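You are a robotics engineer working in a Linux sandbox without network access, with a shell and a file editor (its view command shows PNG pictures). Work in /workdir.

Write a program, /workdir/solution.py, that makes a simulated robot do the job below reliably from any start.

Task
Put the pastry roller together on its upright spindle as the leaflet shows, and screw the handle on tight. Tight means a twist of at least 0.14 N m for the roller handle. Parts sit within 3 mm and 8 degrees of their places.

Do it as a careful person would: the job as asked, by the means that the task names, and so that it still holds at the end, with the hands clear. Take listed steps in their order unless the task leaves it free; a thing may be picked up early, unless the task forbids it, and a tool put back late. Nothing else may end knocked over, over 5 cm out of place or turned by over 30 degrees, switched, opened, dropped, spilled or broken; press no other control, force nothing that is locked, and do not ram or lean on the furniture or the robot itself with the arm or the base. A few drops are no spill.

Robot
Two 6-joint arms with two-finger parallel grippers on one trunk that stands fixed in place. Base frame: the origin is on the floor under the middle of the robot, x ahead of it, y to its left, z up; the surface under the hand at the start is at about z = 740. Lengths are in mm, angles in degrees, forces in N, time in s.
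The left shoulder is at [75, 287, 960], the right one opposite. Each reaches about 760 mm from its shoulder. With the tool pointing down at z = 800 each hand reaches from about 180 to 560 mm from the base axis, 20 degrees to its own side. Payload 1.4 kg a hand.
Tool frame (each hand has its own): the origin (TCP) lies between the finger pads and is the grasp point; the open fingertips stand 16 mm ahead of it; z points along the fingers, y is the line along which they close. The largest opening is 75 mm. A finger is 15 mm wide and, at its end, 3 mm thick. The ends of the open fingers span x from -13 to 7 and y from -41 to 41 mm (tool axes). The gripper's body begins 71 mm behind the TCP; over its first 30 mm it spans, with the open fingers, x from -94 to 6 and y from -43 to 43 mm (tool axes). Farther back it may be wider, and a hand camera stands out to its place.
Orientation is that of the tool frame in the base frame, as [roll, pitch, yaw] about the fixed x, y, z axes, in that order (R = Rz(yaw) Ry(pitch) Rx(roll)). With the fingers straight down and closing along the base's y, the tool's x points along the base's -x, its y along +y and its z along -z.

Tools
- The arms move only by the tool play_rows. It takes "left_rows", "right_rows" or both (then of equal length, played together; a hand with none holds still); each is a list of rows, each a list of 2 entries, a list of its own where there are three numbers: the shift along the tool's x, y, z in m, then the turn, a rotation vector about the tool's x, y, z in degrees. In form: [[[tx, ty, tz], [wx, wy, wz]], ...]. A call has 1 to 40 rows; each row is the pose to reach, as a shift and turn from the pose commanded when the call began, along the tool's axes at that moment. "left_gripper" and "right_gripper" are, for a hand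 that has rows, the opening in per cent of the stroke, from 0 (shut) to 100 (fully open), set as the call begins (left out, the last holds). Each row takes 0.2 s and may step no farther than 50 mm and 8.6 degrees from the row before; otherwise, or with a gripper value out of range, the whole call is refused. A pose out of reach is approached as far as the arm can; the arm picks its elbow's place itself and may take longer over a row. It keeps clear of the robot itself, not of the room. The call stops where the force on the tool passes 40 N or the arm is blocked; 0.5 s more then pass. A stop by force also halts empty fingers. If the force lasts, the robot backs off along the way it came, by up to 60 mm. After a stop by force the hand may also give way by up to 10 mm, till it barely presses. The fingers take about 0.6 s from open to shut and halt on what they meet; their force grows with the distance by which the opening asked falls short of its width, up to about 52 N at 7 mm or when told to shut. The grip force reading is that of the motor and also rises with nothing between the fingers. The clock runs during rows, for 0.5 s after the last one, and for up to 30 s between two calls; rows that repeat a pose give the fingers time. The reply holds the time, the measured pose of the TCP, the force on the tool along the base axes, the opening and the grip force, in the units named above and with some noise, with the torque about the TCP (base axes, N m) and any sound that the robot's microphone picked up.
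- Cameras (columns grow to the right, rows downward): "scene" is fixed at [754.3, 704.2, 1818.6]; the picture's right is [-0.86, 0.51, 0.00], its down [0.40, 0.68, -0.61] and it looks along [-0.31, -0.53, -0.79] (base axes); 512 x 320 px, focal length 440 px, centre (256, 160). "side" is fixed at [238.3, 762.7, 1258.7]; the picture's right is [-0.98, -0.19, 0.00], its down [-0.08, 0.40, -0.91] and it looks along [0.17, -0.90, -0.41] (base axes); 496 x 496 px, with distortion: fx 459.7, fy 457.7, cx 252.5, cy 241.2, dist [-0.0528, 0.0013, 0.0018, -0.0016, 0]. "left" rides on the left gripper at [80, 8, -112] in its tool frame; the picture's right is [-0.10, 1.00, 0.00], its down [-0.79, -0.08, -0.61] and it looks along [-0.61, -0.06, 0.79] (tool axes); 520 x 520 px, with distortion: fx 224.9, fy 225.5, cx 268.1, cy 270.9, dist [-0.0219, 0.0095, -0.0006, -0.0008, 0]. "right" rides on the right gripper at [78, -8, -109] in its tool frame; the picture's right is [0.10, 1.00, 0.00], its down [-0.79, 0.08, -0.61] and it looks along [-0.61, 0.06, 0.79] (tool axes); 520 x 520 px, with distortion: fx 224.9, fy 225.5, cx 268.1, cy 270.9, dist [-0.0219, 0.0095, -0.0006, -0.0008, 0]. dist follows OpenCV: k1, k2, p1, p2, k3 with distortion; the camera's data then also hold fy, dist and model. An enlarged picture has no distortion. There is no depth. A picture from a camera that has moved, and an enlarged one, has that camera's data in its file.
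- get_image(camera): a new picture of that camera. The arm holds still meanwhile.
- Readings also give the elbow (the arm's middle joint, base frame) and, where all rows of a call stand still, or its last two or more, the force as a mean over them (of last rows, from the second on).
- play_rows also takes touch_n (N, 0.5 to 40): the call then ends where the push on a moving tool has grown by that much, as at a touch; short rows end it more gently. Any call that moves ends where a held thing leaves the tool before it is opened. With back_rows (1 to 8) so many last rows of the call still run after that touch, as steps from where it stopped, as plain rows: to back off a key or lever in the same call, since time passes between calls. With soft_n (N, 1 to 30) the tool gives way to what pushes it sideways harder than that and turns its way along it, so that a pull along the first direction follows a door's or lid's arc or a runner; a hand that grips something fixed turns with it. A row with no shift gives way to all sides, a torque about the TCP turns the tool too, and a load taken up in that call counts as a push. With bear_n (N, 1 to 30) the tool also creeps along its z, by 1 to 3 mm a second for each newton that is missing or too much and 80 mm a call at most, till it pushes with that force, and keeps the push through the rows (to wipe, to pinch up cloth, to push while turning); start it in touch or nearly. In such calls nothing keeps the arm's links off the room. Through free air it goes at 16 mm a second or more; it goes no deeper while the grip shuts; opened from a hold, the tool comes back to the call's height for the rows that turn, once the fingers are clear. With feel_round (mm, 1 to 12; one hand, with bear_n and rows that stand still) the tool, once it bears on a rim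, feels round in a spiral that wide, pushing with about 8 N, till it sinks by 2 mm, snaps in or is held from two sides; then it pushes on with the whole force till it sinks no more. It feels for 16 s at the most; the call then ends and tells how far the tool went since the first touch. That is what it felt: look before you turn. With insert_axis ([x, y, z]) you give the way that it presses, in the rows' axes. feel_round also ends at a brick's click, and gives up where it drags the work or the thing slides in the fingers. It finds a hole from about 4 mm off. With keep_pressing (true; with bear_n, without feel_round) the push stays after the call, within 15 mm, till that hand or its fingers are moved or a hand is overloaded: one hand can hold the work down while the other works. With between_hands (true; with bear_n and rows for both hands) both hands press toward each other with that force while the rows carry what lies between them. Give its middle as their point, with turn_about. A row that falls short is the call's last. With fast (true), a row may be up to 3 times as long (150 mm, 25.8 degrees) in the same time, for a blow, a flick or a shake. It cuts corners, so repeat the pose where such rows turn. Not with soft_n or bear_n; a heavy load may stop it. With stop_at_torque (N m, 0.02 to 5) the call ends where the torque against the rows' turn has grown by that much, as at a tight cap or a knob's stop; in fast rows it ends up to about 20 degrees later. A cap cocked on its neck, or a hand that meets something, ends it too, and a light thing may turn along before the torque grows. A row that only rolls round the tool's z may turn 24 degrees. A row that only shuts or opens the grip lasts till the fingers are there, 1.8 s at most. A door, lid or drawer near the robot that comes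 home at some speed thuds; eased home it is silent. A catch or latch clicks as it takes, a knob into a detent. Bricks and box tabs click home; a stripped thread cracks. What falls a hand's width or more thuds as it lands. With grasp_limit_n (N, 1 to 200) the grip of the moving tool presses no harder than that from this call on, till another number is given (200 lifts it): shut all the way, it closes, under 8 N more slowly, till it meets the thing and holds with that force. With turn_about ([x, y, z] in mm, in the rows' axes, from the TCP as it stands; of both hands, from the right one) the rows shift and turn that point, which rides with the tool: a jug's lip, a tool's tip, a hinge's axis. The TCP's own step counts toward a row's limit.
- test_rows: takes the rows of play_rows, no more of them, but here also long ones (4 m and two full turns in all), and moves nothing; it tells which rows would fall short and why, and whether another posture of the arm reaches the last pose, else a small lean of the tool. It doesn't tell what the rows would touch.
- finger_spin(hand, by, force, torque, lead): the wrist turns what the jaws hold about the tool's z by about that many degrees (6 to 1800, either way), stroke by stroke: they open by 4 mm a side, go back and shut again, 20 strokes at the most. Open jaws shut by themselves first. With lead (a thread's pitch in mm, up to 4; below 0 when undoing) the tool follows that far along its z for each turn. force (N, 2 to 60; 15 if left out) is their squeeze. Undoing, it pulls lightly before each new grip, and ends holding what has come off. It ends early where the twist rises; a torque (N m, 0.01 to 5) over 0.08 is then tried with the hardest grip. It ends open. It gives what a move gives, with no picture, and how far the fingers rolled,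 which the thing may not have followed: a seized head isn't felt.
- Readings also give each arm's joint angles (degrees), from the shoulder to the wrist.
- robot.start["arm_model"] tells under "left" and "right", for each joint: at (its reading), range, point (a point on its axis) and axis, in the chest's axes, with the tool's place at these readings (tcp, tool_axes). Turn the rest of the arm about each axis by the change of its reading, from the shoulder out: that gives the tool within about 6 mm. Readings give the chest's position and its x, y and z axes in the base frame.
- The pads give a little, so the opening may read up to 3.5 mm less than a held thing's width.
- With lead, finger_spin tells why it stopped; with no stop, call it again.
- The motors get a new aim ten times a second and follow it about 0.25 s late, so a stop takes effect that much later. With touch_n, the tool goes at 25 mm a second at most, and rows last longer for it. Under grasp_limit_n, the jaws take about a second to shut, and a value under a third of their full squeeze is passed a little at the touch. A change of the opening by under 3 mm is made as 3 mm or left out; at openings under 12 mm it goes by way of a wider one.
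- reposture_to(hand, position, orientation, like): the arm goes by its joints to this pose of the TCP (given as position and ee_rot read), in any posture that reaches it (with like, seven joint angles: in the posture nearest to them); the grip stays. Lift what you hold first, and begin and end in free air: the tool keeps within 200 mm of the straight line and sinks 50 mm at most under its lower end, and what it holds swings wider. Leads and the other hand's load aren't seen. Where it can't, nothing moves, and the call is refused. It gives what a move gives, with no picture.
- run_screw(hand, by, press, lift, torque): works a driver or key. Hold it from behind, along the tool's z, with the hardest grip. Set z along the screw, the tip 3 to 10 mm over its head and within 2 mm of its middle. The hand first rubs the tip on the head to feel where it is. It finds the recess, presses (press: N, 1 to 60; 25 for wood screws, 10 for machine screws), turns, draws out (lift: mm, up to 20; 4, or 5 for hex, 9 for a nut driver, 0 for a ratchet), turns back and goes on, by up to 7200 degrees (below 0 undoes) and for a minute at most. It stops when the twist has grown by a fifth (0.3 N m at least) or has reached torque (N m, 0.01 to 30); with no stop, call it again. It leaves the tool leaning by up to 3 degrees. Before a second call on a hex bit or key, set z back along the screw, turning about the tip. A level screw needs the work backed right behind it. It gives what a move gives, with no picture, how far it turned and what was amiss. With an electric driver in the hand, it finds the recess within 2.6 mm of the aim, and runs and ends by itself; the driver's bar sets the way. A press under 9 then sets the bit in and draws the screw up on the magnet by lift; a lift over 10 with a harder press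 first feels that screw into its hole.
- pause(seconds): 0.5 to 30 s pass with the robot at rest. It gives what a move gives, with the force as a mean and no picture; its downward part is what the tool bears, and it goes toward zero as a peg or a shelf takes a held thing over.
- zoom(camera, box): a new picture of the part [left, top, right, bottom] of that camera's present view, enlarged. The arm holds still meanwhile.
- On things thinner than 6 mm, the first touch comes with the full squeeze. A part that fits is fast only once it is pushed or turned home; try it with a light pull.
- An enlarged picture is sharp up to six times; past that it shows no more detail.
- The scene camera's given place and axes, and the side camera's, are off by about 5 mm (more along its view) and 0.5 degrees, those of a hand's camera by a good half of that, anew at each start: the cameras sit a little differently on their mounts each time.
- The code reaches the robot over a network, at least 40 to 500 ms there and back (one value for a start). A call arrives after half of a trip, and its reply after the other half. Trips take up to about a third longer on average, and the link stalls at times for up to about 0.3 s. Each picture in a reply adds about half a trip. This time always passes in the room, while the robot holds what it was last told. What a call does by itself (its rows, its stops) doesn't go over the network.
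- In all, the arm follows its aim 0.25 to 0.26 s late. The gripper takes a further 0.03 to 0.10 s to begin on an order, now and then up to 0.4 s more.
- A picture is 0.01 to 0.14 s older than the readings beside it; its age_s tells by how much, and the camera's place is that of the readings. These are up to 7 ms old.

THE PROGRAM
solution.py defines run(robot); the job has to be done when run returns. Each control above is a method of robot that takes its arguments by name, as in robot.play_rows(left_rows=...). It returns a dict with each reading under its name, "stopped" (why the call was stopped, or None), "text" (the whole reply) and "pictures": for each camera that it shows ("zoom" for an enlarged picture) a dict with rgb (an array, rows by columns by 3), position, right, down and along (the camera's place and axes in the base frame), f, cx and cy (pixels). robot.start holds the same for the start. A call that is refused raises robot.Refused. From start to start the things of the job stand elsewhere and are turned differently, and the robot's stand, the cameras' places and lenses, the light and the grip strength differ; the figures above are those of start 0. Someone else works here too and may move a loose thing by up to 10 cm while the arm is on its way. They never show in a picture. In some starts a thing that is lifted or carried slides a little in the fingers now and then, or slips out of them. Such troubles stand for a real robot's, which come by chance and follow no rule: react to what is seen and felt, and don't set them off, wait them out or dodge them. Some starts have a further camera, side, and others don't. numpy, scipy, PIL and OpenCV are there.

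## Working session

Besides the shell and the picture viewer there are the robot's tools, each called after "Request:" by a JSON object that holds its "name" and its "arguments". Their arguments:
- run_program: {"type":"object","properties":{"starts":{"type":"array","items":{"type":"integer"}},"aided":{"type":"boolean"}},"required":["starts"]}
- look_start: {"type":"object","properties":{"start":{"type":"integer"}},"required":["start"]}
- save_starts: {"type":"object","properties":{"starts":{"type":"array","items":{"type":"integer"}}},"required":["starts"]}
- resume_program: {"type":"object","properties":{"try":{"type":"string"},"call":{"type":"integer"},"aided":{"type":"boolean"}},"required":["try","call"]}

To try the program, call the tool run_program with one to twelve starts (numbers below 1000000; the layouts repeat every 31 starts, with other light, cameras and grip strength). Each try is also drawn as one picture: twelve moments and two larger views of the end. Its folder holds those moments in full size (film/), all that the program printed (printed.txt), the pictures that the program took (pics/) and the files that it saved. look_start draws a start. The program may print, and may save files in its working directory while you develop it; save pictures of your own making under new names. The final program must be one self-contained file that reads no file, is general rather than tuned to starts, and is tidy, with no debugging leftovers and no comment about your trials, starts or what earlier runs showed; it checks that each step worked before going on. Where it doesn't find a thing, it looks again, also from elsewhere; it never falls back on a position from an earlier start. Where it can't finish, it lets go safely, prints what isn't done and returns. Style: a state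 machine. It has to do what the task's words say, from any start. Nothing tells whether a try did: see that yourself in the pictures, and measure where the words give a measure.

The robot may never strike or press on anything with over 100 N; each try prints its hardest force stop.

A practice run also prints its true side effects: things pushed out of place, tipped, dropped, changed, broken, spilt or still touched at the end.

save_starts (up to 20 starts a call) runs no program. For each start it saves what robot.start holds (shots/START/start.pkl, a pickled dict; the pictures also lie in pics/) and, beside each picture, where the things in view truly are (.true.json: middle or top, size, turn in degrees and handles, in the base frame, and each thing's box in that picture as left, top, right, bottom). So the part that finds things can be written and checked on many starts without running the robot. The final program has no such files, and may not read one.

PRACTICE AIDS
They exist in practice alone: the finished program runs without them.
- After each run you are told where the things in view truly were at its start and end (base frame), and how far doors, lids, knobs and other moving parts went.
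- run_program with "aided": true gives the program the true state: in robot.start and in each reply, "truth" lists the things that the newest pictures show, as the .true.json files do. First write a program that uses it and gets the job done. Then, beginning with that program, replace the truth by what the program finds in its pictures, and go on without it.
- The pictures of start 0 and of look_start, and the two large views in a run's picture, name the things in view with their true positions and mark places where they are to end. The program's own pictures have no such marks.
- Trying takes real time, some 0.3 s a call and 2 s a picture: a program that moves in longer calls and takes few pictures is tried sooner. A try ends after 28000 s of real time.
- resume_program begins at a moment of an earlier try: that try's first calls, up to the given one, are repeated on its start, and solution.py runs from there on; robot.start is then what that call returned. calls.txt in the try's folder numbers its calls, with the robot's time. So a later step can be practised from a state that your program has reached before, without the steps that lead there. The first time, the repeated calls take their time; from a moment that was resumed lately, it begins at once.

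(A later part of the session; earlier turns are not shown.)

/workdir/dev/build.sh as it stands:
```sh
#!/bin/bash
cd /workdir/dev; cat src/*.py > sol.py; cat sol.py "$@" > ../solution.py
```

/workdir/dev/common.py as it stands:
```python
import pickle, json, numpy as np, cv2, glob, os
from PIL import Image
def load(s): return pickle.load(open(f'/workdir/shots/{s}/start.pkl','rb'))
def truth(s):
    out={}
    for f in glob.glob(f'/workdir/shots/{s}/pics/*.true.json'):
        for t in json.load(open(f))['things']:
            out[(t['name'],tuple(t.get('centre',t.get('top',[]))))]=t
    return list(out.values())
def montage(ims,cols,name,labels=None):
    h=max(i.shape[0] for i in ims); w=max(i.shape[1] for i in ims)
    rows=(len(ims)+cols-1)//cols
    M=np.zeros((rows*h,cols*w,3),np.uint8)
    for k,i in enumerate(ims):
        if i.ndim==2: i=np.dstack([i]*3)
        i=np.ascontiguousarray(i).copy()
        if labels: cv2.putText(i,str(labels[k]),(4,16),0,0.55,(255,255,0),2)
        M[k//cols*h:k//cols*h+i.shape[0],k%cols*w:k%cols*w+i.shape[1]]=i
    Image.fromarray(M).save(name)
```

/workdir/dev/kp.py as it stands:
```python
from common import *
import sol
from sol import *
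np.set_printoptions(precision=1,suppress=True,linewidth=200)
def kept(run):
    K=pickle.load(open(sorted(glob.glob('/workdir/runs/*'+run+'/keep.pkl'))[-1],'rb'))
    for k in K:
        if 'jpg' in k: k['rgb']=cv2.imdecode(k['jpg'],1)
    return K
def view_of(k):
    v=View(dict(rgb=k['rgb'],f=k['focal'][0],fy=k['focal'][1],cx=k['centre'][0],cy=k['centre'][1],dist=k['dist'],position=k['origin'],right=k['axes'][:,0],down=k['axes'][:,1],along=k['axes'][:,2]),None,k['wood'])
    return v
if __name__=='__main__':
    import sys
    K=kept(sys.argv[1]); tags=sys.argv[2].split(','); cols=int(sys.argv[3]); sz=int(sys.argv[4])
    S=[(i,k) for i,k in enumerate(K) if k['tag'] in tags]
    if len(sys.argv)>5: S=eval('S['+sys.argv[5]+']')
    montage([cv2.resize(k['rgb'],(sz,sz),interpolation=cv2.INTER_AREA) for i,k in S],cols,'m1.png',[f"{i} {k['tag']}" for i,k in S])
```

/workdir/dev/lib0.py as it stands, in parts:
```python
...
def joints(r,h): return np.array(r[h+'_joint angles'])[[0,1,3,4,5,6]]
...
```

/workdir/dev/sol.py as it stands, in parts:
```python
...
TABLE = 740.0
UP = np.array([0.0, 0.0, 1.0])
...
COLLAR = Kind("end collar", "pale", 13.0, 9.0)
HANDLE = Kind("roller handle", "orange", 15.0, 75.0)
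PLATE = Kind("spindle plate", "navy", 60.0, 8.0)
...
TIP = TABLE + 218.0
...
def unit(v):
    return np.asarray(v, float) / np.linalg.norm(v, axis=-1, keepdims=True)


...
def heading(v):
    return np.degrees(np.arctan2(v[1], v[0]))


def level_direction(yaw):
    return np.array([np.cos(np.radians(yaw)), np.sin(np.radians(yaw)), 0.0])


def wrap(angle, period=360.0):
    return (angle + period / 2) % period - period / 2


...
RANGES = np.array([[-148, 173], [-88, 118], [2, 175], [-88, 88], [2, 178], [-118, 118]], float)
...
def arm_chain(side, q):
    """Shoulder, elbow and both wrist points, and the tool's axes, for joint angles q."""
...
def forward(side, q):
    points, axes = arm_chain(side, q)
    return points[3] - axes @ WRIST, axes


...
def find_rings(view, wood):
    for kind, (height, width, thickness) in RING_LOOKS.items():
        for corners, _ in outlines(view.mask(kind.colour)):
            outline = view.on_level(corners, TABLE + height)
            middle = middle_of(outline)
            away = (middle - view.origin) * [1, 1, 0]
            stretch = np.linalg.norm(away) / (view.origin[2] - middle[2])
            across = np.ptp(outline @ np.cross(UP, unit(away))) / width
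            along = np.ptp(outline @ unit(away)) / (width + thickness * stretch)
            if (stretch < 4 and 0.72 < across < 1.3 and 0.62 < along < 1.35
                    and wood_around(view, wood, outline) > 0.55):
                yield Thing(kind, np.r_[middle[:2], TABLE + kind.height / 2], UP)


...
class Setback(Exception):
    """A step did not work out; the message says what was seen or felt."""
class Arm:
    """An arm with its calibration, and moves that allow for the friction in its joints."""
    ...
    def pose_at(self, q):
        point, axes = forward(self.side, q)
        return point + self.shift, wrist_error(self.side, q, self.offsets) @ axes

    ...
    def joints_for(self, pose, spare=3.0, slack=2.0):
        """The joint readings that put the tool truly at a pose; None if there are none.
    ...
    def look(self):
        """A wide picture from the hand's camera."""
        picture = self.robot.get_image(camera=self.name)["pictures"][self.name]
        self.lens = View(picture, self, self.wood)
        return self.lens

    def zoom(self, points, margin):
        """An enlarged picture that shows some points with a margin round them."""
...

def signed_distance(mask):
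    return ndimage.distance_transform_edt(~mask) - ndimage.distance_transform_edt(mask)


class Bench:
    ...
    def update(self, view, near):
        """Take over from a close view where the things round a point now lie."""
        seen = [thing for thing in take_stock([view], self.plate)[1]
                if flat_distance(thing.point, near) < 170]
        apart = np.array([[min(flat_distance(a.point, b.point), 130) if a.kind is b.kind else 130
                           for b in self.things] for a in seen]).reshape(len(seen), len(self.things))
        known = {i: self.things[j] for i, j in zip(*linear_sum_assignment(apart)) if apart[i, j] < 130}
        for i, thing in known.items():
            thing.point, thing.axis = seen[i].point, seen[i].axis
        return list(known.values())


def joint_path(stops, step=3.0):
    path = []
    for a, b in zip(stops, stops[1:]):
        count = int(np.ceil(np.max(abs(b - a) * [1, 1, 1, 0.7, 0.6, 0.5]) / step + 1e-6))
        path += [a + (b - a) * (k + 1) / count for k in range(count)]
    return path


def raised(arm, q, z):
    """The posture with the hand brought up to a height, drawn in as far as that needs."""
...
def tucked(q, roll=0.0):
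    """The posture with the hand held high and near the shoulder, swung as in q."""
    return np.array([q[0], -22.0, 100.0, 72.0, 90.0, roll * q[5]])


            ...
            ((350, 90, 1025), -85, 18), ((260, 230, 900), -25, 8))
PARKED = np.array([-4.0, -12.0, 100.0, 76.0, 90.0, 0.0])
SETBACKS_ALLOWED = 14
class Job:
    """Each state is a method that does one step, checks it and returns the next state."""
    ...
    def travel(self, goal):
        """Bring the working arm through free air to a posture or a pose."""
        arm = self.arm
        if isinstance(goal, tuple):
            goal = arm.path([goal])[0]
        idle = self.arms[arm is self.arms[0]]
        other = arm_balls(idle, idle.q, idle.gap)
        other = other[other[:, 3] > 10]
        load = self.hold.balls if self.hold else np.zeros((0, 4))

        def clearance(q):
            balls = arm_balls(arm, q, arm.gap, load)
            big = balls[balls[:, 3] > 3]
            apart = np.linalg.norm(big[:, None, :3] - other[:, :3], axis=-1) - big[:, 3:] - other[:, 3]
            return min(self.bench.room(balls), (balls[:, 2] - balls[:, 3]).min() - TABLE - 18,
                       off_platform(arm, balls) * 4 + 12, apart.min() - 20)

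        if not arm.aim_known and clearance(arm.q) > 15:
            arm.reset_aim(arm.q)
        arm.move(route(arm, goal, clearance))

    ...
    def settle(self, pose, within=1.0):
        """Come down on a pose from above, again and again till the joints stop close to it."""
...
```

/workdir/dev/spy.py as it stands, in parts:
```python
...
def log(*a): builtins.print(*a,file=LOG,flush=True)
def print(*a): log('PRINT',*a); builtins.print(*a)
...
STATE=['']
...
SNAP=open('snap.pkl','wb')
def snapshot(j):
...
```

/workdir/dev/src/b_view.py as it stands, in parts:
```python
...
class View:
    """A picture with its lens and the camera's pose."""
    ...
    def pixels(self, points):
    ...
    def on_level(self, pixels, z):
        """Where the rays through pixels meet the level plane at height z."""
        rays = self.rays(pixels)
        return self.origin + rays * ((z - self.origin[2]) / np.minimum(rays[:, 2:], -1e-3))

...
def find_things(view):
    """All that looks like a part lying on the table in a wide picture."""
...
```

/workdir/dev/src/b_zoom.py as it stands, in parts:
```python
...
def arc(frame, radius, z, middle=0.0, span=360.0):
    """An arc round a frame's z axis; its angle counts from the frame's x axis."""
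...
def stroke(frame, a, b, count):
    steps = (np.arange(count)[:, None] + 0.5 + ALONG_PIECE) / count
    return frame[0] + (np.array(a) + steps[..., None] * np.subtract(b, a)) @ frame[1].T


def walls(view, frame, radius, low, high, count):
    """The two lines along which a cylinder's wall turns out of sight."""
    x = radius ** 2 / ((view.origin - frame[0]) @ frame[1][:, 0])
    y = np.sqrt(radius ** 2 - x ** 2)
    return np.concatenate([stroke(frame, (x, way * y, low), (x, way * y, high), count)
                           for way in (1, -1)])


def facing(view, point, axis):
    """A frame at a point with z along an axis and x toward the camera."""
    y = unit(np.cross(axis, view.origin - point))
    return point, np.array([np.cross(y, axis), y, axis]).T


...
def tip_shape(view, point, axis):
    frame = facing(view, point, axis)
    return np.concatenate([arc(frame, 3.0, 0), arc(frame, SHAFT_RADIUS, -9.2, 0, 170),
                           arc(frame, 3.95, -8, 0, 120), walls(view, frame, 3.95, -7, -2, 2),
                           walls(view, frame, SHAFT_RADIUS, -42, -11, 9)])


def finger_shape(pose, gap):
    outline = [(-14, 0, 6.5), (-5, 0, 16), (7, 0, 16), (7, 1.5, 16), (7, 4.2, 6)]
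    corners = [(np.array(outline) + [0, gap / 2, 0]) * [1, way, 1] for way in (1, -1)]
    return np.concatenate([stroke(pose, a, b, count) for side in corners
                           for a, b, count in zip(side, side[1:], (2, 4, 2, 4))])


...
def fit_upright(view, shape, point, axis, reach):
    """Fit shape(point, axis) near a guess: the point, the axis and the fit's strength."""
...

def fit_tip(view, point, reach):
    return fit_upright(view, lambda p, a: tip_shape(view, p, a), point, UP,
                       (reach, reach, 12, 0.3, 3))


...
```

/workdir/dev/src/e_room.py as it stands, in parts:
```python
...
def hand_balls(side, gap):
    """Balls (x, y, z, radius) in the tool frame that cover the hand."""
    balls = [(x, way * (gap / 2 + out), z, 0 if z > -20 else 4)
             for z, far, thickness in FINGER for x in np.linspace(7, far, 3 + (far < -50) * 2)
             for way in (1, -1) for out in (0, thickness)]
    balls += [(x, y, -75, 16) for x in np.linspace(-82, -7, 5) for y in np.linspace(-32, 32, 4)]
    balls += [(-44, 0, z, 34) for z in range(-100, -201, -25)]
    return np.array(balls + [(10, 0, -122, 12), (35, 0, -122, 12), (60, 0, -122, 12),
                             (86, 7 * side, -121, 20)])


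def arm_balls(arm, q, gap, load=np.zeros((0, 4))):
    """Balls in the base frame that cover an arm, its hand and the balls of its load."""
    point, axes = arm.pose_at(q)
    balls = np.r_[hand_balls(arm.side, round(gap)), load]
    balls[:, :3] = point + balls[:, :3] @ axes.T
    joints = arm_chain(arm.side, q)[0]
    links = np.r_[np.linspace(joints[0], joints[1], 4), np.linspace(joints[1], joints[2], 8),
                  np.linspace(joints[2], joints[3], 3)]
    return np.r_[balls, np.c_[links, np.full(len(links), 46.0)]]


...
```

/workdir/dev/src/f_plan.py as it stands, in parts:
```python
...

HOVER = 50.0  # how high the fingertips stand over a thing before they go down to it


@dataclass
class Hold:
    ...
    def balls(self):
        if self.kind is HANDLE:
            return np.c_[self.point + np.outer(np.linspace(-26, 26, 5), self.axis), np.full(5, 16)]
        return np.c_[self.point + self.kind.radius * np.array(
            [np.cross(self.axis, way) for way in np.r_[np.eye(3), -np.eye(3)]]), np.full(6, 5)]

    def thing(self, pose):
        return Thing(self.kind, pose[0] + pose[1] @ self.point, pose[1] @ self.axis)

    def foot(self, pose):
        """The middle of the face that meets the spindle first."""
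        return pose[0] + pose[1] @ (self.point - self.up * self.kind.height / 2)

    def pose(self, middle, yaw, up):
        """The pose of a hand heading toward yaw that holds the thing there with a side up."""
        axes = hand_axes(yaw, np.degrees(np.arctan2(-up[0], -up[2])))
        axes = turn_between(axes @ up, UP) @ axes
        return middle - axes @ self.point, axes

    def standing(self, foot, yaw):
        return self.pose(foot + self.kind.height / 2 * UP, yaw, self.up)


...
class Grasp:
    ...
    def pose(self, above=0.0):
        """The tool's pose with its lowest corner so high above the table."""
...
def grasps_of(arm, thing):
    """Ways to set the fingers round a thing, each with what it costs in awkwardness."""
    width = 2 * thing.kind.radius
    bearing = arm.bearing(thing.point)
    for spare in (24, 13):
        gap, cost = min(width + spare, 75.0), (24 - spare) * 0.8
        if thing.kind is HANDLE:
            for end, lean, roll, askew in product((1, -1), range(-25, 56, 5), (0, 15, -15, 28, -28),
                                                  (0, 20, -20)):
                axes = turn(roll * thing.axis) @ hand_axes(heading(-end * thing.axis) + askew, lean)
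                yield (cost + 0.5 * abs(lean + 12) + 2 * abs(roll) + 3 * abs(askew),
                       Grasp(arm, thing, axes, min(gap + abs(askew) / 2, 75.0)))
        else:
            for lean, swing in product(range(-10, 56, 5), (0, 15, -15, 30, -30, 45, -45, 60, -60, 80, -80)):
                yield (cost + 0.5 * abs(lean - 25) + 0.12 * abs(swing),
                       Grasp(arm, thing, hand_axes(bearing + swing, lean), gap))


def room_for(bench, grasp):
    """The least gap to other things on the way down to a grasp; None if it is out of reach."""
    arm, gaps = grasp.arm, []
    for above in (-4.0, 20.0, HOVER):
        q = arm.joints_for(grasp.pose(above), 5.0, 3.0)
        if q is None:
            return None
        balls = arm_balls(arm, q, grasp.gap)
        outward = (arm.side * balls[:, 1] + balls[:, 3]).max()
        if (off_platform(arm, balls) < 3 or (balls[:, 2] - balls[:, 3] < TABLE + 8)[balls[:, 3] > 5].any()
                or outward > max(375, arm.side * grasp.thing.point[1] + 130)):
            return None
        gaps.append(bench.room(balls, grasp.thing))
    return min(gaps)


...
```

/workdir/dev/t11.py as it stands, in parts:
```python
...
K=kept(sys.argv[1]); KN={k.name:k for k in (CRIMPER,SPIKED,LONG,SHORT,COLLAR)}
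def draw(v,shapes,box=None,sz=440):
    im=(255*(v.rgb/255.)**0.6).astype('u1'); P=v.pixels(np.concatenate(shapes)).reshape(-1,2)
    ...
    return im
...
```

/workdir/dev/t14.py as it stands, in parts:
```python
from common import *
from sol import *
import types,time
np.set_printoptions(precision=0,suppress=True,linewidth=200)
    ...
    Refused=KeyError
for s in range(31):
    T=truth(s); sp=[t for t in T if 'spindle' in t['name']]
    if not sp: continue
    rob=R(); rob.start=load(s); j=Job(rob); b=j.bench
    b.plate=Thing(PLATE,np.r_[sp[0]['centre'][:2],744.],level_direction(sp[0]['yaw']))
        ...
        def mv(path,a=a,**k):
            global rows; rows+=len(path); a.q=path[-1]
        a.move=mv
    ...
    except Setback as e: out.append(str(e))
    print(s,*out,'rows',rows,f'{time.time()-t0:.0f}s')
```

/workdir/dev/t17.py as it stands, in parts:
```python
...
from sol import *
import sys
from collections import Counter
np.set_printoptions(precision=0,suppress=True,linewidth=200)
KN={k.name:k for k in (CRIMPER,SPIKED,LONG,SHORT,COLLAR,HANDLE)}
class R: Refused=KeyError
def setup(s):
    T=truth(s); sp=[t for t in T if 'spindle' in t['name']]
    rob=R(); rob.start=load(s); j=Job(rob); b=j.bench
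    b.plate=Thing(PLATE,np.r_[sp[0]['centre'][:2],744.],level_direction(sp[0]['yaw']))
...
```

View /workdir/dev/m1.png

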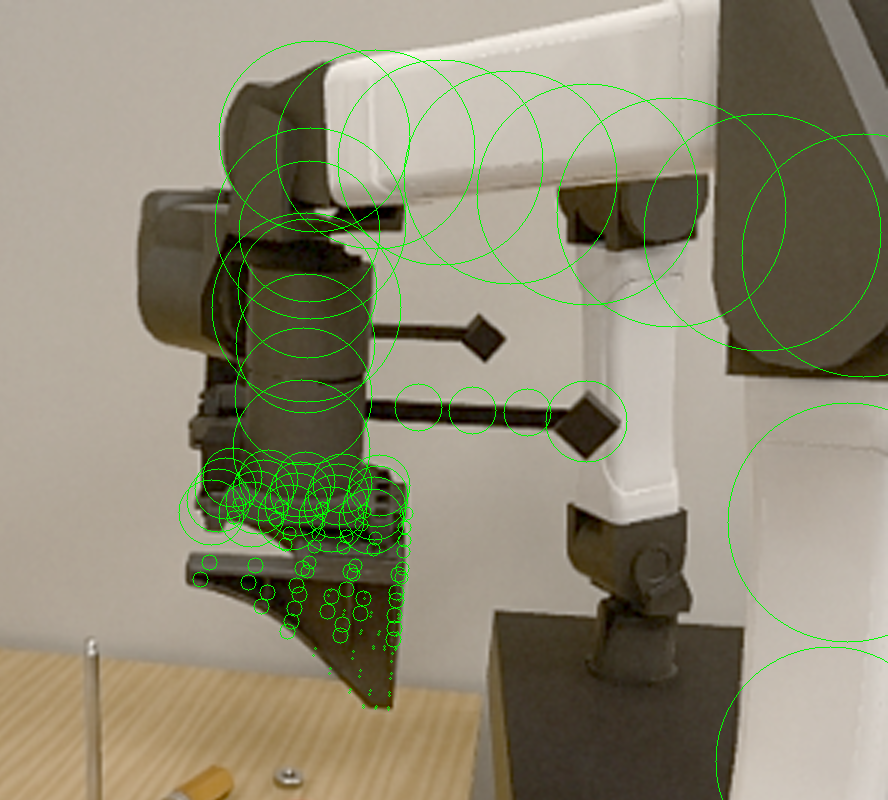

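```bash
cd /workdir/dev; python - <<'E'
s=open('src/e_room.py').read()
s=s.replace('''    return np.array(balls + [(10, 0, -122, 12), (35, 0, -122, 12), (60, 0, -122, 12),
                             (86, 7 * side, -121, 20)])
''','''    balls += [(x, 5 * side, -121, 8) for x in range(0, 80, 15)]  # the camera's stalk
    balls += [(87 + 0.79 * a + 0.61 * b, 7 * side + y, -121 + 0.61 * a - 0.79 * b, 6)
              for a, b, y in product((-7, 7), repeat=3)]
    return np.array(balls)
''')
s=s.replace('''    joints = arm_chain(arm.side, q)[0]
    links = np.r_[np.linspace(joints[0], joints[1], 4), np.linspace(joints[1], joints[2], 8),
                  np.linspace(joints[2], joints[3], 3)]
    return np.r_[balls, np.c_[links, np.full(len(links), 46.0)]]
''','''    shoulder, elbow, wrist, cuff = arm_chain(arm.side, q)[0] + arm.shift
    outward = unit(np.cross(cuff - wrist, np.cross(UP, elbow - shoulder) * np.sign(q[1] + 4.3)))
    links = np.r_[np.linspace(shoulder, elbow, 4), np.linspace(elbow, wrist, 8),
                  np.linspace(wrist, cuff, 3), [cuff + 55 * outward]]
    return np.r_[balls, np.c_[links, np.full(len(links), 38.0)]]
''')
s=s.replace("np.cross(UP, elbow - shoulder) * np.sign(q[1] + 4.3)))","level_direction(-arm.side * q[0] + 90)))")
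open('src/e_room.py','w').write(s)
s=open('src/f_plan.py').read()
s=s.replace("product(range(-10, 56, 5), (0, 15, -15, 30, -30, 45, -45, 60, -60, 80, -80))","product(LEANS[3:], (0, 15, -15, 30, -30, 45, -45, 60, -60, 80, -80))")
s=s.replace("product((1, -1), range(-25, 56, 5), (0, 15","product((1, -1), LEANS, (0, 15")
s=s.replace('''go down to it
''','''go down to it
LEANS = (*range(-25, 46, 5), 48, 51, 53)  # beyond these the camera would meet the table
''')
s=s.replace("for above in (-4.0, 20.0, HOVER):\n        q = arm.joints_for(grasp.pose(above), 5.0, 3.0)","for above in (0.0, 20.0, HOVER):\n        q = arm.joints_for(grasp.pose(above), 5.0, 3.0)")
s=s.replace("(balls[:, 2] - balls[:, 3] < TABLE + 8)[balls[:, 3] > 5].any()","(balls[:, 2] - balls[:, 3] < TABLE + 3)[balls[:, 3] > 5].any()")
open('src/f_plan.py','w').write(s)
s=open('t14.py').read()
s=s.replace('''for s in range(31):
    T=truth(s); sp=[t for t in T if 'spindle' in t['name']]
    if not sp: continue
''','''import sys
for s in (map(int,sys.argv[1:]) if len(sys.argv)>1 else range(31)):
    T=truth(s); sp=[t for t in T if 'spindle' in t['name']]
    if not sp:
        P=[t for c in('scene','side') for t in find_things(View(load(s)['pictures'][c])) if t.kind is PLATE]
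        if not P: continue
        sp=[dict(centre=P[0].point,yaw=wrap(heading(P[0].axis)+90,180)-90)]
''')
open('t14.py','w').write(s)
E
./build.sh spy.py; python - <<'E'
from t17 import *
a=Arm(type('R',(),dict(start=load(0)))(),'left'); print(arm_balls(a,a.q,75)[-3:])
E
(python t14.py $(seq 0 15) > o1.txt 2>&1 &  python t14.py $(seq 16 30) > o2.txt 2>&1; wait); cat o1.txt o2.txt
```

```text
[[ 296.  107. 1217.   38.]
 [ 296.  107. 1180.   38.]
 [ 339.   72. 1181.   38.]]
0 l30 r25 r25 r25 r25 r35 l30 r25 r25 r25 r-15 rows 690 4s
1 r25 r25 l35 r25 r25 r25 the right arm finds no clear way rows 357 2s
2 r25 r25 r25 r25 l30 r15(5) r25 l30 r25 r25 r-10 rows 666 4s
3 r30 r30 r30 r30 l40 r30 l40 the right arm finds no clear way rows 391 3s
4 l40 l40 l40 r45 l40 r51(6) l40 r45 l40 l40 r-10 rows 643 7s
5 l35 l45 l35 r35 r35 r40 l35 r48 r35 l35 r-5 rows 699 7s
6 r25 r25 r25 r25 r25 l40 r30 r30 r25 l40 r35* r-10 rows 722 4s
7 l25 r35 l25 l25 l25 r35 l30 r35 l25 r35 r-10 rows 665 3s
8 r30 r30 r30 r30 r30 r35 r53 r30 r30 r30 r-10 rows 652 4s
9 l35 l35 r40 r40 the right arm finds no clear way rows 181 3s
10 r25 r25 r25 r25 l35 l35 l35 r25 r25 r25 r5 rows 640 3s
11 r25 r25 r25 r25 l30 l30 l30 l30 r35 r25 r0* r-10 rows 692 4s
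12 l25 r30 l25 l25 l25 r30 l25 l25 l45 the left arm finds no clear way rows 505 3s
13 r25 r25 r25 r25 r25 r25 r25 the left arm finds no clear way rows 462 3s
14 r30 r30 r30 r30 r30 r35 the right arm finds no clear way rows 284 2s
15 l25 r25 r25 r25 r25 l25 the right arm finds no clear way rows 358 2s
16 r25 r25 r25 r25 r25 r25 r25 r25 r25 r25 r0* r-5 rows 664 3s
17 l25 r15 r20 r25 the right arm finds no clear way rows 225 2s
18 l35 r45 l35 l35 r45 r45 l45 r45 l35 l35 l-10* l-10 rows 824 5s
19 r25 r25 r25 r25 r25 r25 l45(5) r25 l35 r25 l-10 rows 781 3s
20 l40 r48 l40 r48 l40 r48 l40 r48 r48 l40 l45* l-10 rows 757 10s
21 r35 r35 r35 r35 r35 r35 r35 l53 r35 r35(7) r25* r-10 rows 755 6s
22 l25 r35 l25 l25 l25 l25 l20 r35 the left arm finds no clear way rows 439 2s
23 r25 r25 l25 r25 l25 r25 l25 l25 l25 l25 r-10 rows 689 2s
24 l25 r35 l25 r35 l25 l20(8) r35 r35 l25 the left arm finds no clear way rows 576 3s
25 l25 r25 l25 r25 l25 r20 r40 l25 l25 the left arm finds no clear way rows 639 3s
26 l25 r25 l25 r25 l25 r25 l25 l25 r48 l25 r-10 rows 691 3s
27 l35 l35 l35 r35 l35 r35 l35 l35 r35 l35 r-10 rows 708 5s
28 r35 r35 r35 r35 r40 r35(7) l51 r35 r35 r35 r5 rows 647 6s
29 l45 r25 l25 r25 l25 l25 r25 r25 r53 l-5* l25 r-10 rows 964 5s
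30 r25 r25 r25 r25 r25 r25 l40 r25 r30 r25 r-5 rows 667 3s
```

```bash
cd /workdir/dev; cat > t18.py <<'E'
import sol,sys
import numpy as np
_r=sol.route
def route(arm,goal,clearance):
    try: return _r(arm,goal,clearance)
    except sol.Setback:
        from sol import raised,joint_path,TABLE,TIP,tucked
        print('FAIL',arm.name,arm.q,goal,'from',arm.pose[0],'to',arm.pose_at(goal)[0],round(clearance(arm.q)),round(clearance(goal)))
        for q in(arm.q,goal):
            for z in(TABLE+130,TIP+70):
                u=raised(arm,q,z); print('   ',z,arm.pose_at(u)[0],np.array([clearance(x) for x in joint_path([q,u],1.5)])[::2], 'tuck',round(min(clearance(x) for x in joint_path([u,tucked(q,1)],1.5))))
        raise
sol.route=route
exec(open('t14.py').read().replace('from sol import *','from sol import *\nroute=None'))
E
python t18.py 1 3 9 12 13 17 22 2>&1 | cut -c1-200
```

```text
FAIL right [33. 21. 95. 39. 90.  0.] [ 28.  66.  45.  40.  82. -14.] from [413. -67. 916.] to [576. -13. 807.] 33 24
    870.0 [413. -67. 916.] [33.] tuck 39
    1028.0 [ 413.  -67. 1028.] [34. 38. 43. 45. 48. 51. 56. 63. 72.] tuck 84
    870.0 [576. -13. 870.] [25. 26. 28. 30. 30.] tuck 19
    1028.0 [ 497.  -57. 1028.] [22. 21. 20. 25. 20. 22. 28. 29. 39.] tuck 53
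1 r25 r25 l35 r25 r25 r25 the right arm finds no clear way rows 357 2s
FAIL right [ -4. -12. 100.  76.  90.   0.] [36. 69. 39. 42. 90. -0.] from [ 291. -316. 1044.] to [544.  55. 807.] 137 24
    870.0 [ 291. -316. 1044.] [137.] tuck 137
    1028.0 [ 291. -316. 1044.] [137.] tuck 137
    870.0 [519.  37. 870.] [24. 20. 16. 13.  8.] tuck 6
    1028.0 [ 471.    1. 1028.] [24. 21. 19. 25. 25. 29. 37. 45. 53.] tuck 63
3 r30 r30 r30 r30 l40 r30 l40 the right arm finds no clear way rows 391 4s
FAIL right [35. 27. 95. 19. 90. -0.] [62. 70. 40. 30. 90. -0.] from [468. -12. 907.] to [359. 266. 807.] 39 32
    870.0 [468. -12. 907.] [39.] tuck 47
    1028.0 [ 468.  -12. 1028.] [42. 47. 48. 48. 48. 51. 59. 68. 80.] tuck 87
    870.0 [359. 266. 870.] [32. 32. 38. 31. 22. 13.] tuck -3
    1028.0 [ 317.  186. 1028.] [36. 39. 22. 10.  4.  5. 13.  7.  1. -6.  2.] tuck 8
9 l35 l35 r40 r40 the right arm finds no clear way rows 181 3s
FAIL left [ 35.   1. 118.  16.  90.  -0.] [ 28.  64.  47.  45.  83. -14.] from [395.  69. 955.] to [558.  28. 807.] 27 24
    870.0 [395.  69. 955.] [27.] tuck 32
    1028.0 [ 395.   69. 1028.] [29. 37. 46. 58. 70.] tuck 84
    870.0 [558.  28. 870.] [25. 25. 26. 25. 25.] tuck 12
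    1028.0 [ 479.   71. 1028.] [22. 17. 10.  4. 10. 18. 23. 33. 51.] tuck 56
12 l25 r30 l25 l25 l25 r30 l25 l25 l45 the left arm finds no clear way rows 505 3s
FAIL left [ -4. -12. 100.  76.  90.   0.] [ 70.  52.  75.  14.  79. -13.] from [ 291.  316. 1044.] to [ 236. -249.  807.] 137 32
    870.0 [ 291.  316. 1044.] [137.] tuck 137
    1028.0 [ 291.  316. 1044.] [137.] tuck 137
    870.0 [ 236. -249.  870.] [40. 41. 26.] tuck 18
    1028.0 [ 227. -220. 1028.] [ 40.  40.  23.   9.   0.  -2.   4.  -0. -10.  -8.  -4.] tuck 2
13 r25 r25 r25 r25 r25 r25 r25 the left arm finds no clear way rows 462 3s
FAIL right [ 39.   7. 115.  33.  90.  -0.] [69. 52. 70. 33. 90.  0.] from [336. -80. 907.] to [253. 192. 807.] 35 32
    870.0 [336. -80. 907.] [35.] tuck 39
    1028.0 [ 336.  -80. 1028.] [36. 36. 40. 43. 46. 49. 54. 62. 72.] tuck 84
    870.0 [253. 192. 870.] [42. 40. 25.] tuck 19
    1028.0 [ 231.  136. 1028.] [44. 38. 24. 15. 14. 21. 35. 42. 48. 61.] tuck 67
17 l25 r15 r20 r25 the right arm finds no clear way rows 225 2s
FAIL left [ -4. -12. 100.  76.  90.   0.] [ 35.  70.  34.  59. 100.  29.] from [ 291.  316. 1044.] to [517. -16. 807.] 137 14
    870.0 [ 291.  316. 1044.] [137.] tuck 137
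    1028.0 [ 291.  316. 1044.] [137.] tuck 137
    870.0 [492.   1. 870.] [12.  7.  2. -4. -8.] tuck -8
    1028.0 [ 418.   52. 1028.] [12.  7.  1. -5. -6. -2. -3.  0. -1.  3. 21. 41. 60.] tuck 65
22 l25 r35 l25 l25 l25 l25 l20 r35 the left arm finds no clear way rows 439 2s
```

```bash
cd /workdir/dev; python - <<'E'
s=open('src/e_room.py').read()
old=s[s.index("def joint_path(stops"):]
new='''def sweep(a, b):
    """A measure, in degrees, of how far the arm moves between postures."""
    return np.max(abs(b - a) * [1, 1, 1, 0.7, 0.6, 0.5], axis=-1)


def joint_path(stops, step=3.0):
    path = []
    for a, b in zip(stops, stops[1:]):
        count = int(np.ceil(sweep(a, b) / step + 1e-6))
        path += [a + (b - a) * (k + 1) / count for k in range(count)]
    return path


def find_stops(start, goal, free):
    """Postures from start to goal with free ways between them, by growing a tree from each end."""
    chance = np.random.default_rng(0)
    trees = [[start]], [[goal]]
    for attempt in range(1200):
        grown_tree, other = trees if attempt % 2 else trees[::-1]
        branch = grown_tree[chance.integers(len(grown_tree))]
        if attempt:
            step = chance.normal([0, -0.8, 0, 0.2, 0, 0], [0.5, 0.8, 1, 1, 0.4, 0.4])
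            q = np.clip(branch[-1] + step * chance.choice([4, 10, 20]), *(RANGES + [5, -5]).T)
            if q[0] < min(start[0], goal[0], 0) or not free(branch[-1], q):
                continue
            branch = branch + [q]
            grown_tree.append(branch)
        nearest = min(other, key=lambda stops: sweep(stops[-1], branch[-1]))
        if free(branch[-1], nearest[-1]):
            stops = branch + nearest[::-1]
            return stops if attempt % 2 else stops[::-1]
    return None


def route(arm, goal, clearance):
    """A joint path to a posture that keeps clear of everything, slower where room is scarce."""
    ends = np.array([arm.q, goal])
    at_ends = np.array([clearance(q) for q in ends])

    def free(a, b):
        share = 0.0
        while share < 1:
            q = a + (b - a) * share
            spare = clearance(q) - min(20.0, *(at_ends - 4 + 0.6 * sweep(ends, q)))
            if spare < 0:
                return False
            share += max(spare / 14, 1.0) / max(sweep(a, b), 1.0)
        return True

    stops = find_stops(arm.q, goal, free) if at_ends[1] > 0 else None
    if stops is None:
        raise Setback(f"the {arm.name} arm finds no clear way")
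    stops, path = [arm.q] + joint_path(stops, 6.0), [arm.q]
    while len(stops) > 1:  # cut the corners
        far = next(k for k in range(len(stops) - 1, 0, -1) if k == 1 or free(stops[0], stops[k]))
        path, stops = path + joint_path([stops[0], stops[far]], 3.0), stops[far:]
    pace = np.clip(np.array([clearance(q) for q in path[1:]]) / 13, 1.2, 3.5)
    time = np.r_[0, np.cumsum(sweep(np.array(path[:-1]), np.array(path[1:])) / pace)]
    rows = np.linspace(0, time[-1], int(time[-1]) + 2)[1:]
    return list(np.array([np.interp(rows, time, joint) for joint in np.array(path).T]).T)


'''
s=s.replace(old,new)
s=s.replace('''def signed_distance(mask):''','''def apart(balls, others):
    """The least gap between the larger balls of two sets."""
    a, b = balls[balls[:, 3] > 5], others[others[:, 3] > 5]
    return (np.linalg.norm(a[:, None, :3] - b[:, :3], axis=-1) - a[:, 3:] - b[:, 3]).min()


def signed_distance(mask):''')
s=s.replace('''        apart = np.array([[min(''','''        moved = np.array([[min(''').replace("zip(*linear_sum_assignment(apart)) if apart[i, j] < 130}","zip(*linear_sum_assignment(moved)) if moved[i, j] < 130}")
open('src/e_room.py','w').write(s)
s=open('src/g_job.py').read()
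s=s.replace('''        other = other[other[:, 3] > 10]
''','')
s=s.replace('''            big = balls[balls[:, 3] > 3]
            apart = np.linalg.norm(big[:, None, :3] - other[:, :3], axis=-1) - big[:, 3:] - other[:, 3]
''','').replace("apart.min() - 20)","apart(balls, other) - 30)")
s=s.replace("PARKED = np.array([-4.0, -12.0, 100.0, 76.0, 90.0, 0.0])","PARKED = np.array([-4.0, -28.0, 100.0, 78.0, 90.0, 0.0])")
open('src/g_job.py','w').write(s)
s=open('t14.py').read()
s=s.replace("global rows; rows+=len(path); a.q=path[-1]","global rows,tl; rows+=len(path); a.q=path[-1]")
s=s.replace("    try:\n      for kind","    _t=j.travel; tl=[]\n    def trv(g):\n        t=time.time(); _t(g); tl.append(time.time()-t)\n    j.travel=trv\n    try:\n      for kind")
s=s.replace("f'{time.time()-t0:.0f}s')","f'{time.time()-t0:.0f}s route max {max(tl):.1f} med {np.median(tl):.2f}')")
open('t14.py','w').write(s)
E
./build.sh spy.py; python -c "
from sol import *
print(forward(1,PARKED)[0],arm_chain(1,PARKED)[0])"
(python t14.py $(seq 0 15) > o1.txt 2>&1 &  python t14.py $(seq 16 30) > o2.txt 2>&1; wait); cat o1.txt o2.txt
```

```text
[ 252.02705505  313.42783977 1095.71715775] [[  79.95128101  301.39512947  960.        ]
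 [ -43.68729876  292.74947776 1193.09816451]
 [ 170.26842161  307.71071918 1325.87306228]
 [ 207.17829147  310.29170871 1261.7871824 ]]
0 l30 r25 r25 r25 r25 r35 l30 r25 r25 r25 r-15 rows 531 5s route max 0.3 med 0.09
1 r25 r25 l35 r25 r25 r25 r30 l35 l35 r25 l5(8) rows 542 3s route max 0.2 med 0.06
2 r25 r25 r25 r25 l30 r15(5) r25 l30 r25 r25 r-10 rows 503 4s route max 0.2 med 0.07
3 r30 r30 r30 r30 l40 r30 l40 r30 r30 r30 r-5 rows 532 3s route max 0.2 med 0.06
4 l40 l40 l40 r45 l40 r51(6) l40 r45 l40 l40 r-10 rows 570 7s route max 0.3 med 0.05
5 l35 l45 l35 r35 r35 r40 l35 r48 r35 l35 r-5 rows 506 5s route max 0.2 med 0.05
6 r25 r25 r25 r25 r25 l40 r30 r30 r25 l40 r35* r-10 rows 582 4s route max 0.3 med 0.06
7 l25 r35 l25 l25 l25 r35 l30 r35 l25 r35 r-10 rows 560 3s route max 0.2 med 0.05
8 r30 r30 r30 r30 r30 r35 r53 r30 r30 r30 r-10 rows 470 5s route max 0.3 med 0.10
9 l35 l35 r40 r40 r40 l51 l40 l35 l35 r40 r-5 rows 529 5s route max 0.3 med 0.08
10 r25 r25 r25 r25 l35 l35 l35 r25 r25 r25 r5 rows 473 3s route max 0.3 med 0.08
11 r25 r25 r25 r25 l30 l30 l30 l30 r35 r25 r0* r-10 rows 515 4s route max 0.3 med 0.07
12 l25 r30 l25 l25 l25 r30 l25 l25 l45 l25 l-10 rows 540 3s route max 0.2 med 0.07
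13 r25 r25 r25 r25 r25 r25 r25 l40 r25 r25 r-10 rows 483 3s route max 0.3 med 0.07
14 r30 r30 r30 r30 r30 r35 r30 r30 r30 l53 r5 rows 495 3s route max 0.2 med 0.06
15 l25 r25 r25 r25 r25 l25 r25 r25 r25 r25 r-10 rows 470 3s route max 0.2 med 0.08
16 r25 r25 r25 r25 r25 r25 r25 r25 r25 r25 r0* r-5 rows 517 4s route max 0.2 med 0.10
17 l25 r15 r20 r25 r25 l40 l25 l53 r25 r25 r-10 rows 502 4s route max 0.2 med 0.08
18 l35 r45 l35 l35 r45 r45 l45 r45 l35 l35 l-10* l-10 rows 645 5s route max 0.2 med 0.06
19 r25 r25 r25 r25 r25 r25 l45(5) r25 l35 r25 l-10 the left arm finds no clear way rows 501 4s route max 0.3 med 0.08
20 l40 r48 l40 r48 l40 r48 l40 r48 r48 l40 l45* l-10 rows 635 9s route max 0.2 med 0.05
21 r35 r35 r35 r35 r35 r35 r35 l53 r35 r35(7) r25* r-10 rows 534 6s route max 0.2 med 0.06
22 l25 r35 l25 l25 l25 l25 l20 r35 l20 r35 r-5 rows 543 3s route max 0.2 med 0.08
23 r25 r25 l25 r25 l25 r25 l25 l25 l25 l25 r-10 rows 500 2s route max 0.3 med 0.05
24 l25 r35 l25 r35 l25 l20(8) r35 r35 l25 l25 r5 rows 603 4s route max 0.2 med 0.06
25 l25 r25 l25 r25 l25 r20 r40 l25 l25 l35 l-5(8) rows 540 3s route max 0.2 med 0.06
26 l25 r25 l25 r25 l25 r25 l25 l25 r48 l25 r-10 rows 547 3s route max 0.2 med 0.04
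27 l35 l35 l35 r35 l35 r35 l35 l35 r35 l35 r-10 rows 557 4s route max 0.2 med 0.04
28 r35 r35 r35 r35 r40 r35(7) l51 r35 r35 r35 r5 rows 497 5s route max 0.2 med 0.06
29 l45 r25 l25 r25 l25 l25 r25 r25 r53 l-5* l25 r-10 rows 609 5s route max 0.3 med 0.06
30 r25 r25 r25 r25 r25 r25 l40 r25 r30 r25 r-5 rows 480 3s route max 0.2 med 0.07
```

```bash
cd /workdir/dev; tail -3 ../runs/020_start2/log.txt; python - <<'E'
s=open('src/f_plan.py').read()
s=s.replace("yield (cost + 0.5 * abs(lean - 25) + 0.12 * abs(swing),","yield (cost + 0.5 * abs(lean - 25) + 4 * max(lean - 45, 0) + 0.12 * abs(swing),")
open('src/f_plan.py','w').write(s)
E
cat > q2.py <<'E'
RESUME=('020_start2',235,'give_up','choose')
def sidezoom(j,p,r=45,cam='side'):
    v=View(j.robot.get_image(camera=cam)['pictures'][cam]); KEEP.pop(); c=v.pixels(p); return View(j.robot.zoom(camera=cam,box=np.r_[c-r,c+r].tolist())['pictures']['zoom'])
_take=Job.take
def take(s):
    STATE[0]='take'; s.arm.zoom([s.grasp.thing.point],48); return _take(s)
Job.take=take
_grip=Arm.grip
def g(s,gap,**k):
    j=JOB[0]
    if gap==0: s.zoom([j.grasp.thing.point],48)
    _grip(s,gap,**k)
    if gap==0: s.zoom([j.grasp.thing.point],48)
Arm.grip=g
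def align(s):
    STATE[0]='align'; a=s.arm; h=s.hold; log(h,a.gap)
    a.zoom([h.thing(a.pose).point],48)
    s.travel(h.standing(a.tip+35*UP,s.grasp.yaw)); a.look()
    a.zoom([h.foot(a.pose)+30*UP,a.tip],18); sidezoom(s,a.tip+30*UP,45); log('call',s.robot.n,h.foot(a.pose),a.tip,s.robot.truth)
    s.settle(h.standing(a.tip+14*UP,s.grasp.yaw))
    a.zoom([h.foot(a.pose)+20*UP,a.tip-10*UP],16);  log('call',s.robot.n,h.foot(a.pose),a.tip,[t for t in s.robot.truth if 'roller' in t['name']])
    STATE[0]='end'; pickle.dump((s.robot.n,'end',snapshot(s)),SNAP); SNAP.flush()
Job.align=align
E
./build.sh spy.py q2.py
```

```text
    fit_ring #72 moved [-1.7  1.1  0.5] axis [ 0.2  0.2 57.3] s 0.64
give_up call 235 t 609
END 891 s real 73 pics
```

Request:
{"name": "resume_program", "arguments": {"try": "020_start2", "call": 235, "aided": true}}

```text
start 2: the program ran to its end; ended at 663 s after 23 calls; force stops 0; side effects: roller handle is still touched; picture: runs/021_start2/film.png
truly, at the start (base frame, mm): crimping wheel middle [310.0, 3.0, 746.0], turned 60.0 degrees; long spacer middle [480.0, 148.0, 749.0], turned -96.0 degrees; spiked wheel middle [467.0, 37.0, 746.0], turned 58.0 degrees; short spacer middle [381.0, -317.0, 745.0], turned 141.0 degrees; spiked wheel middle [374.0, 147.0, 746.0], turned 130.0 degrees; short spacer middle [487.0, -67.0, 745.0], turned 166.0 degrees; spiked wheel middle [281.0, -100.0, 746.0], turned 71.0 degrees; long spacer middle [343.0, -385.0, 749.0], turned 57.0 degrees; crimping wheel middle [467.0, -205.0, 746.0], turned 28.0 degrees; end collar middle [587.0, -162.0, 744.0], turned -116.0 degrees; roller handle middle [291.0, -288.0, 754.0], turned -124.0 degrees; short card divider middle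 [348.0, 367.0, 766.0], turned 2.0 degrees; roller spindle middle [407.0, -70.0, 853.0], turned -88.0 degrees; short card divider middle [349.0, 331.0, 766.0], turned 2.0 degrees; mooncake tin lid middle [461.0, 583.0, 851.0], turned to 112.0 degrees (shut 0.0, open 112.0); short card divider middle [351.0, 295.0, 766.0], turned 2.0 degrees
truly, at the end (base frame, mm): crimping wheel middle [407.0, -70.0, 829.0], turned 44.0 degrees; long spacer middle [406.0, -70.0, 917.0], turned -128.0 degrees; spiked wheel middle [407.0, -70.0, 902.0], turned 43.0 degrees; spiked wheel middle [406.0, -70.0, 881.0], turned 112.0 degrees; short spacer middle [407.0, -70.0, 891.0], turned 159.0 degrees; spiked wheel middle [407.0, -70.0, 859.0], turned 62.0 degrees; long spacer middle [407.0, -70.0, 844.0], turned 105.0 degrees; crimping wheel middle [407.0, -70.0, 932.0], turned 48.0 degrees; end collar middle [407.0, -70.0, 943.0], turned -100.0 degrees; roller handle middle [405.0, -74.0, 1008.0], turned -83.0 degrees; roller spindle middle [407.0, -70.0, 853.0], turned -88.0 degrees; short card divider middle [349.0, 331.0, 766.0], turned 2.0 degrees; short card divider middle [351.0, 295.0, 766.0], turned 2.0 degrees; short card divider middle [348.0, 367.0, 766.0], turned 2.0 degrees; long card divider middle [352.0, 259.0, 766.0], turned 2.0 degrees; divider stand middle [350.0, 313.0, 750.0], turned -88.0 degrees
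truly, parts that move: mooncake tin lid turns from 0 (shut) to 112 (open) degrees: 112 at the start, 112 to 112 on the way, 112 at the end
```

```bash
cd /workdir/dev && cut -c1-400 ../runs/021_start2/log.txt; python kp.py 021_start2 approach,take,align 3 470
```

```text
choose call 235 t 0 roller handle
   right [ 286.9 -297.9  754. ] yaw -120 lean -10 roll 0 gap 54.0 syaw 98
approach call 235 t 0
take call 239 t 619
    settle 1 [-1.9  0.1 -2.3]
lift call 244 t 628
   hold [5.6 0.  6.4] gap 29.0
Hold(kind=Kind(name='roller handle', colour='orange', radius=15.0, height=75.0), point=array([5.6, 0. , 6.4]), axis=array([1. , 0.1, 0.2]), lay=array([ 0.2, -0. , -1. ])) 29.0
call 252 [408.  -77.2 989.4] [409.  -75.5 958.5] [{'name': 'crimping wheel', 'centre': [407.0, -70.0, 829.0], 'size': [52.0, 52.0, 12.0], 'yaw': 44.0, 'tilt': 0, 'foot_top_z': [823.0, 835.0]}, {'name': 'long spacer', 'centre': [406.0, -70.0, 917.0], 'size': [22.0, 21.0, 18.0], 'yaw': -128.0, 'tilt': 0, 'foot_top_z': [908.0, 926.0]}, {'name': 'spiked wheel', 'centre': [407.0, -70.0, 902.0], 'size':
    settle 5 [-1.8 -0.3  2.6]
call 258 [407.  -75.9 975. ] [409.  -75.5 958.5] [{'name': 'roller handle', 'centre': [405.0, -74.0, 1008.0], 'size': [28.0, 30.0, 75.0], 'yaw': -83.0, 'tilt': 5, 'foot_top_z': [969.0, 1046.0]}, {'name': 'roller spindle', 'centre': [407.0, -70.0, 853.0], 'size': [28.0, 30.0, 210.0], 'yaw': -88.0, 'tilt': 0, 'foot_top_z': [748.0, 958.0]}]
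END 74 s real 9 pics
```

View /workdir/dev/m1.png

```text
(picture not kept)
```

```bash
cd /workdir/dev; python - <<'E'
s=open('src/b_zoom.py').read()
s=s.replace('''def finger_shape(pose, gap):''','''def capped_tip_shape(view, point, axis):
    """The threaded tip with the end collar round it, seen from about their own height."""
    frame = facing(view, point, axis)
    return np.concatenate([arc(frame, 3.0, 0, 0, 160), walls(view, frame, 3.85, -8, -2, 3),
                           arc(frame, COLLAR.radius, -10.5, 0, 170),
                           walls(view, frame, COLLAR.radius, -18, -11, 4)])


def handle_shape(view, point, axis, face=None):
    """A handle's steel end and, if the way one of its six faces looks is known, its long edges."""
    frame = facing(view, point + HANDLE.height / 2 * axis, -axis)
    parts = [arc(frame, 13, 0.4, 0, 170), arc(frame, 13, 9.6, 0, 170), walls(view, frame, 13, 1, 9, 4)]
    if face is not None:
        for corner in heading(face @ frame[1]) + np.arange(30, 360, 60):
            if abs(wrap(corner)) < 110:
                x, y, _ = HANDLE.radius * level_direction(corner)
                parts.append(stroke(frame, (x, y, 13), (x, y, 68 if x > 7 else 36), 8))
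    return np.concatenate(parts)


def finger_shape(pose, gap):''')
s=s.replace('''def fit_tip(view, point, reach):
    return fit_upright(view, lambda p, a: tip_shape(view, p, a), point, UP,
                       (reach, reach, 12, 0.3, 3))
''','''def fit_handle(view, point, axis, face, reach):
    return fit_upright(view, lambda p, a: handle_shape(view, p, a, face), point, axis,
                       (reach, reach, 10, 4, 3))


def fit_tip(view, point, reach, shape=tip_shape):
    return fit_upright(view, lambda p, a: shape(view, p, a), point, UP, (reach, reach, 12, 0.3, 3))
''')
open('src/b_zoom.py','w').write(s)
E
./build.sh spy.py; cat > t19.py <<'E'
from kp import *
import sys; sys.argv=['','021_start2']
from t11 import draw,K
import time
ims=[]
def T(k,n): return [t for t in k['truth'] if t['name']==n][0]
for i in(1,2):
    k=K[i]; v=view_of(k); g=v.on_level([[260,260]],753)[0]; t0=time.time()
    r=max((fit_handle(v,g,level_direction(55+d),UP,9) for d in(-10,-5,0,5,10)),key=lambda r:r[2]); print(i,r[0],heading(r[1]),r[1][2]*57,r[2],time.time()-t0,T(k,'roller handle')['centre'])
    ims.append(draw(v,[handle_shape(v,r[0],r[1],UP)]))
lay=np.array([0.174,0,-.985]); ax=np.array([.985,0,.174])
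for i in(3,4,6,8):
    k=K[i]; v=view_of(k); p,R=k['pose']
    r=fit_handle(v,p+R@[5.6,0,6.4],R@ax,R@lay,6); print(i,(r[0]-p)@R,r[1]@R*57.3,r[2])
    sh=[handle_shape(v,r[0],r[1],R@lay)]
    if i>5:
        tp,ta,ts=fit_tip(v,np.array([409,-75.5,958.5]),7,capped_tip_shape); sh.append(capped_tip_shape(v,tp,ta))
        F=facing(v,tp,UP)[1]*[-1,-1,1]
        print('   tip',tp,ta*57,ts,'middle-tip',(r[0]-tp)@F,'true',(np.array(T(k,'roller handle')['centre'])-T(k,'roller spindle')['centre']-[0,0,105])@F,'tilt',r[1]@F*57.3,T(k,'roller handle')['tilt'])
    ims.append(draw(v,sh,sz=500))
montage(ims,3,'m1.png')
E
python t19.py
```

```text
1 [ 287.4 -288.3  754.5] 56.00698457606191 -2.769149453160546 0.5829209176584744 3.0616981983184814 [291.0, -288.0, 754.0]
2 [ 287.5 -286.6  753.6] 56.57369593610578 0.16075972925279478 0.6082773700465746 2.528682231903076 [291.0, -288.0, 754.0]
3 [ 7.2 -0.1  6.1] [55.9  0.9 12.8] 0.6145906022136691
4 [7.4 0.  6.9] [56.   0.6 12. ] 0.6626877546104938
6 [8.4 0.4 6.4] [56.4 -0.5 10.1] 0.6034448629031947
   tip [408.  -71.4 960.2] [-2.1 -0.3 57. ] 0.6432560909225169 middle-tip [-6.   0.7 63.9] true [-4.9  1.1 64. ] tilt [ -1.6  -4.3 -57.1] 4
8 [ 8.3 -0.1  7.2] [56.5 -0.8  9.3] 0.5377274080884092
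   tip [408.9 -71.3 959.8] [-1.5 -0.6 57. ] 0.638733116382922 middle-tip [-3.8  2.3 49.9] true [-3.5  2.8 50. ] tilt [ -2.1  -5.6 -57. ] 5
```

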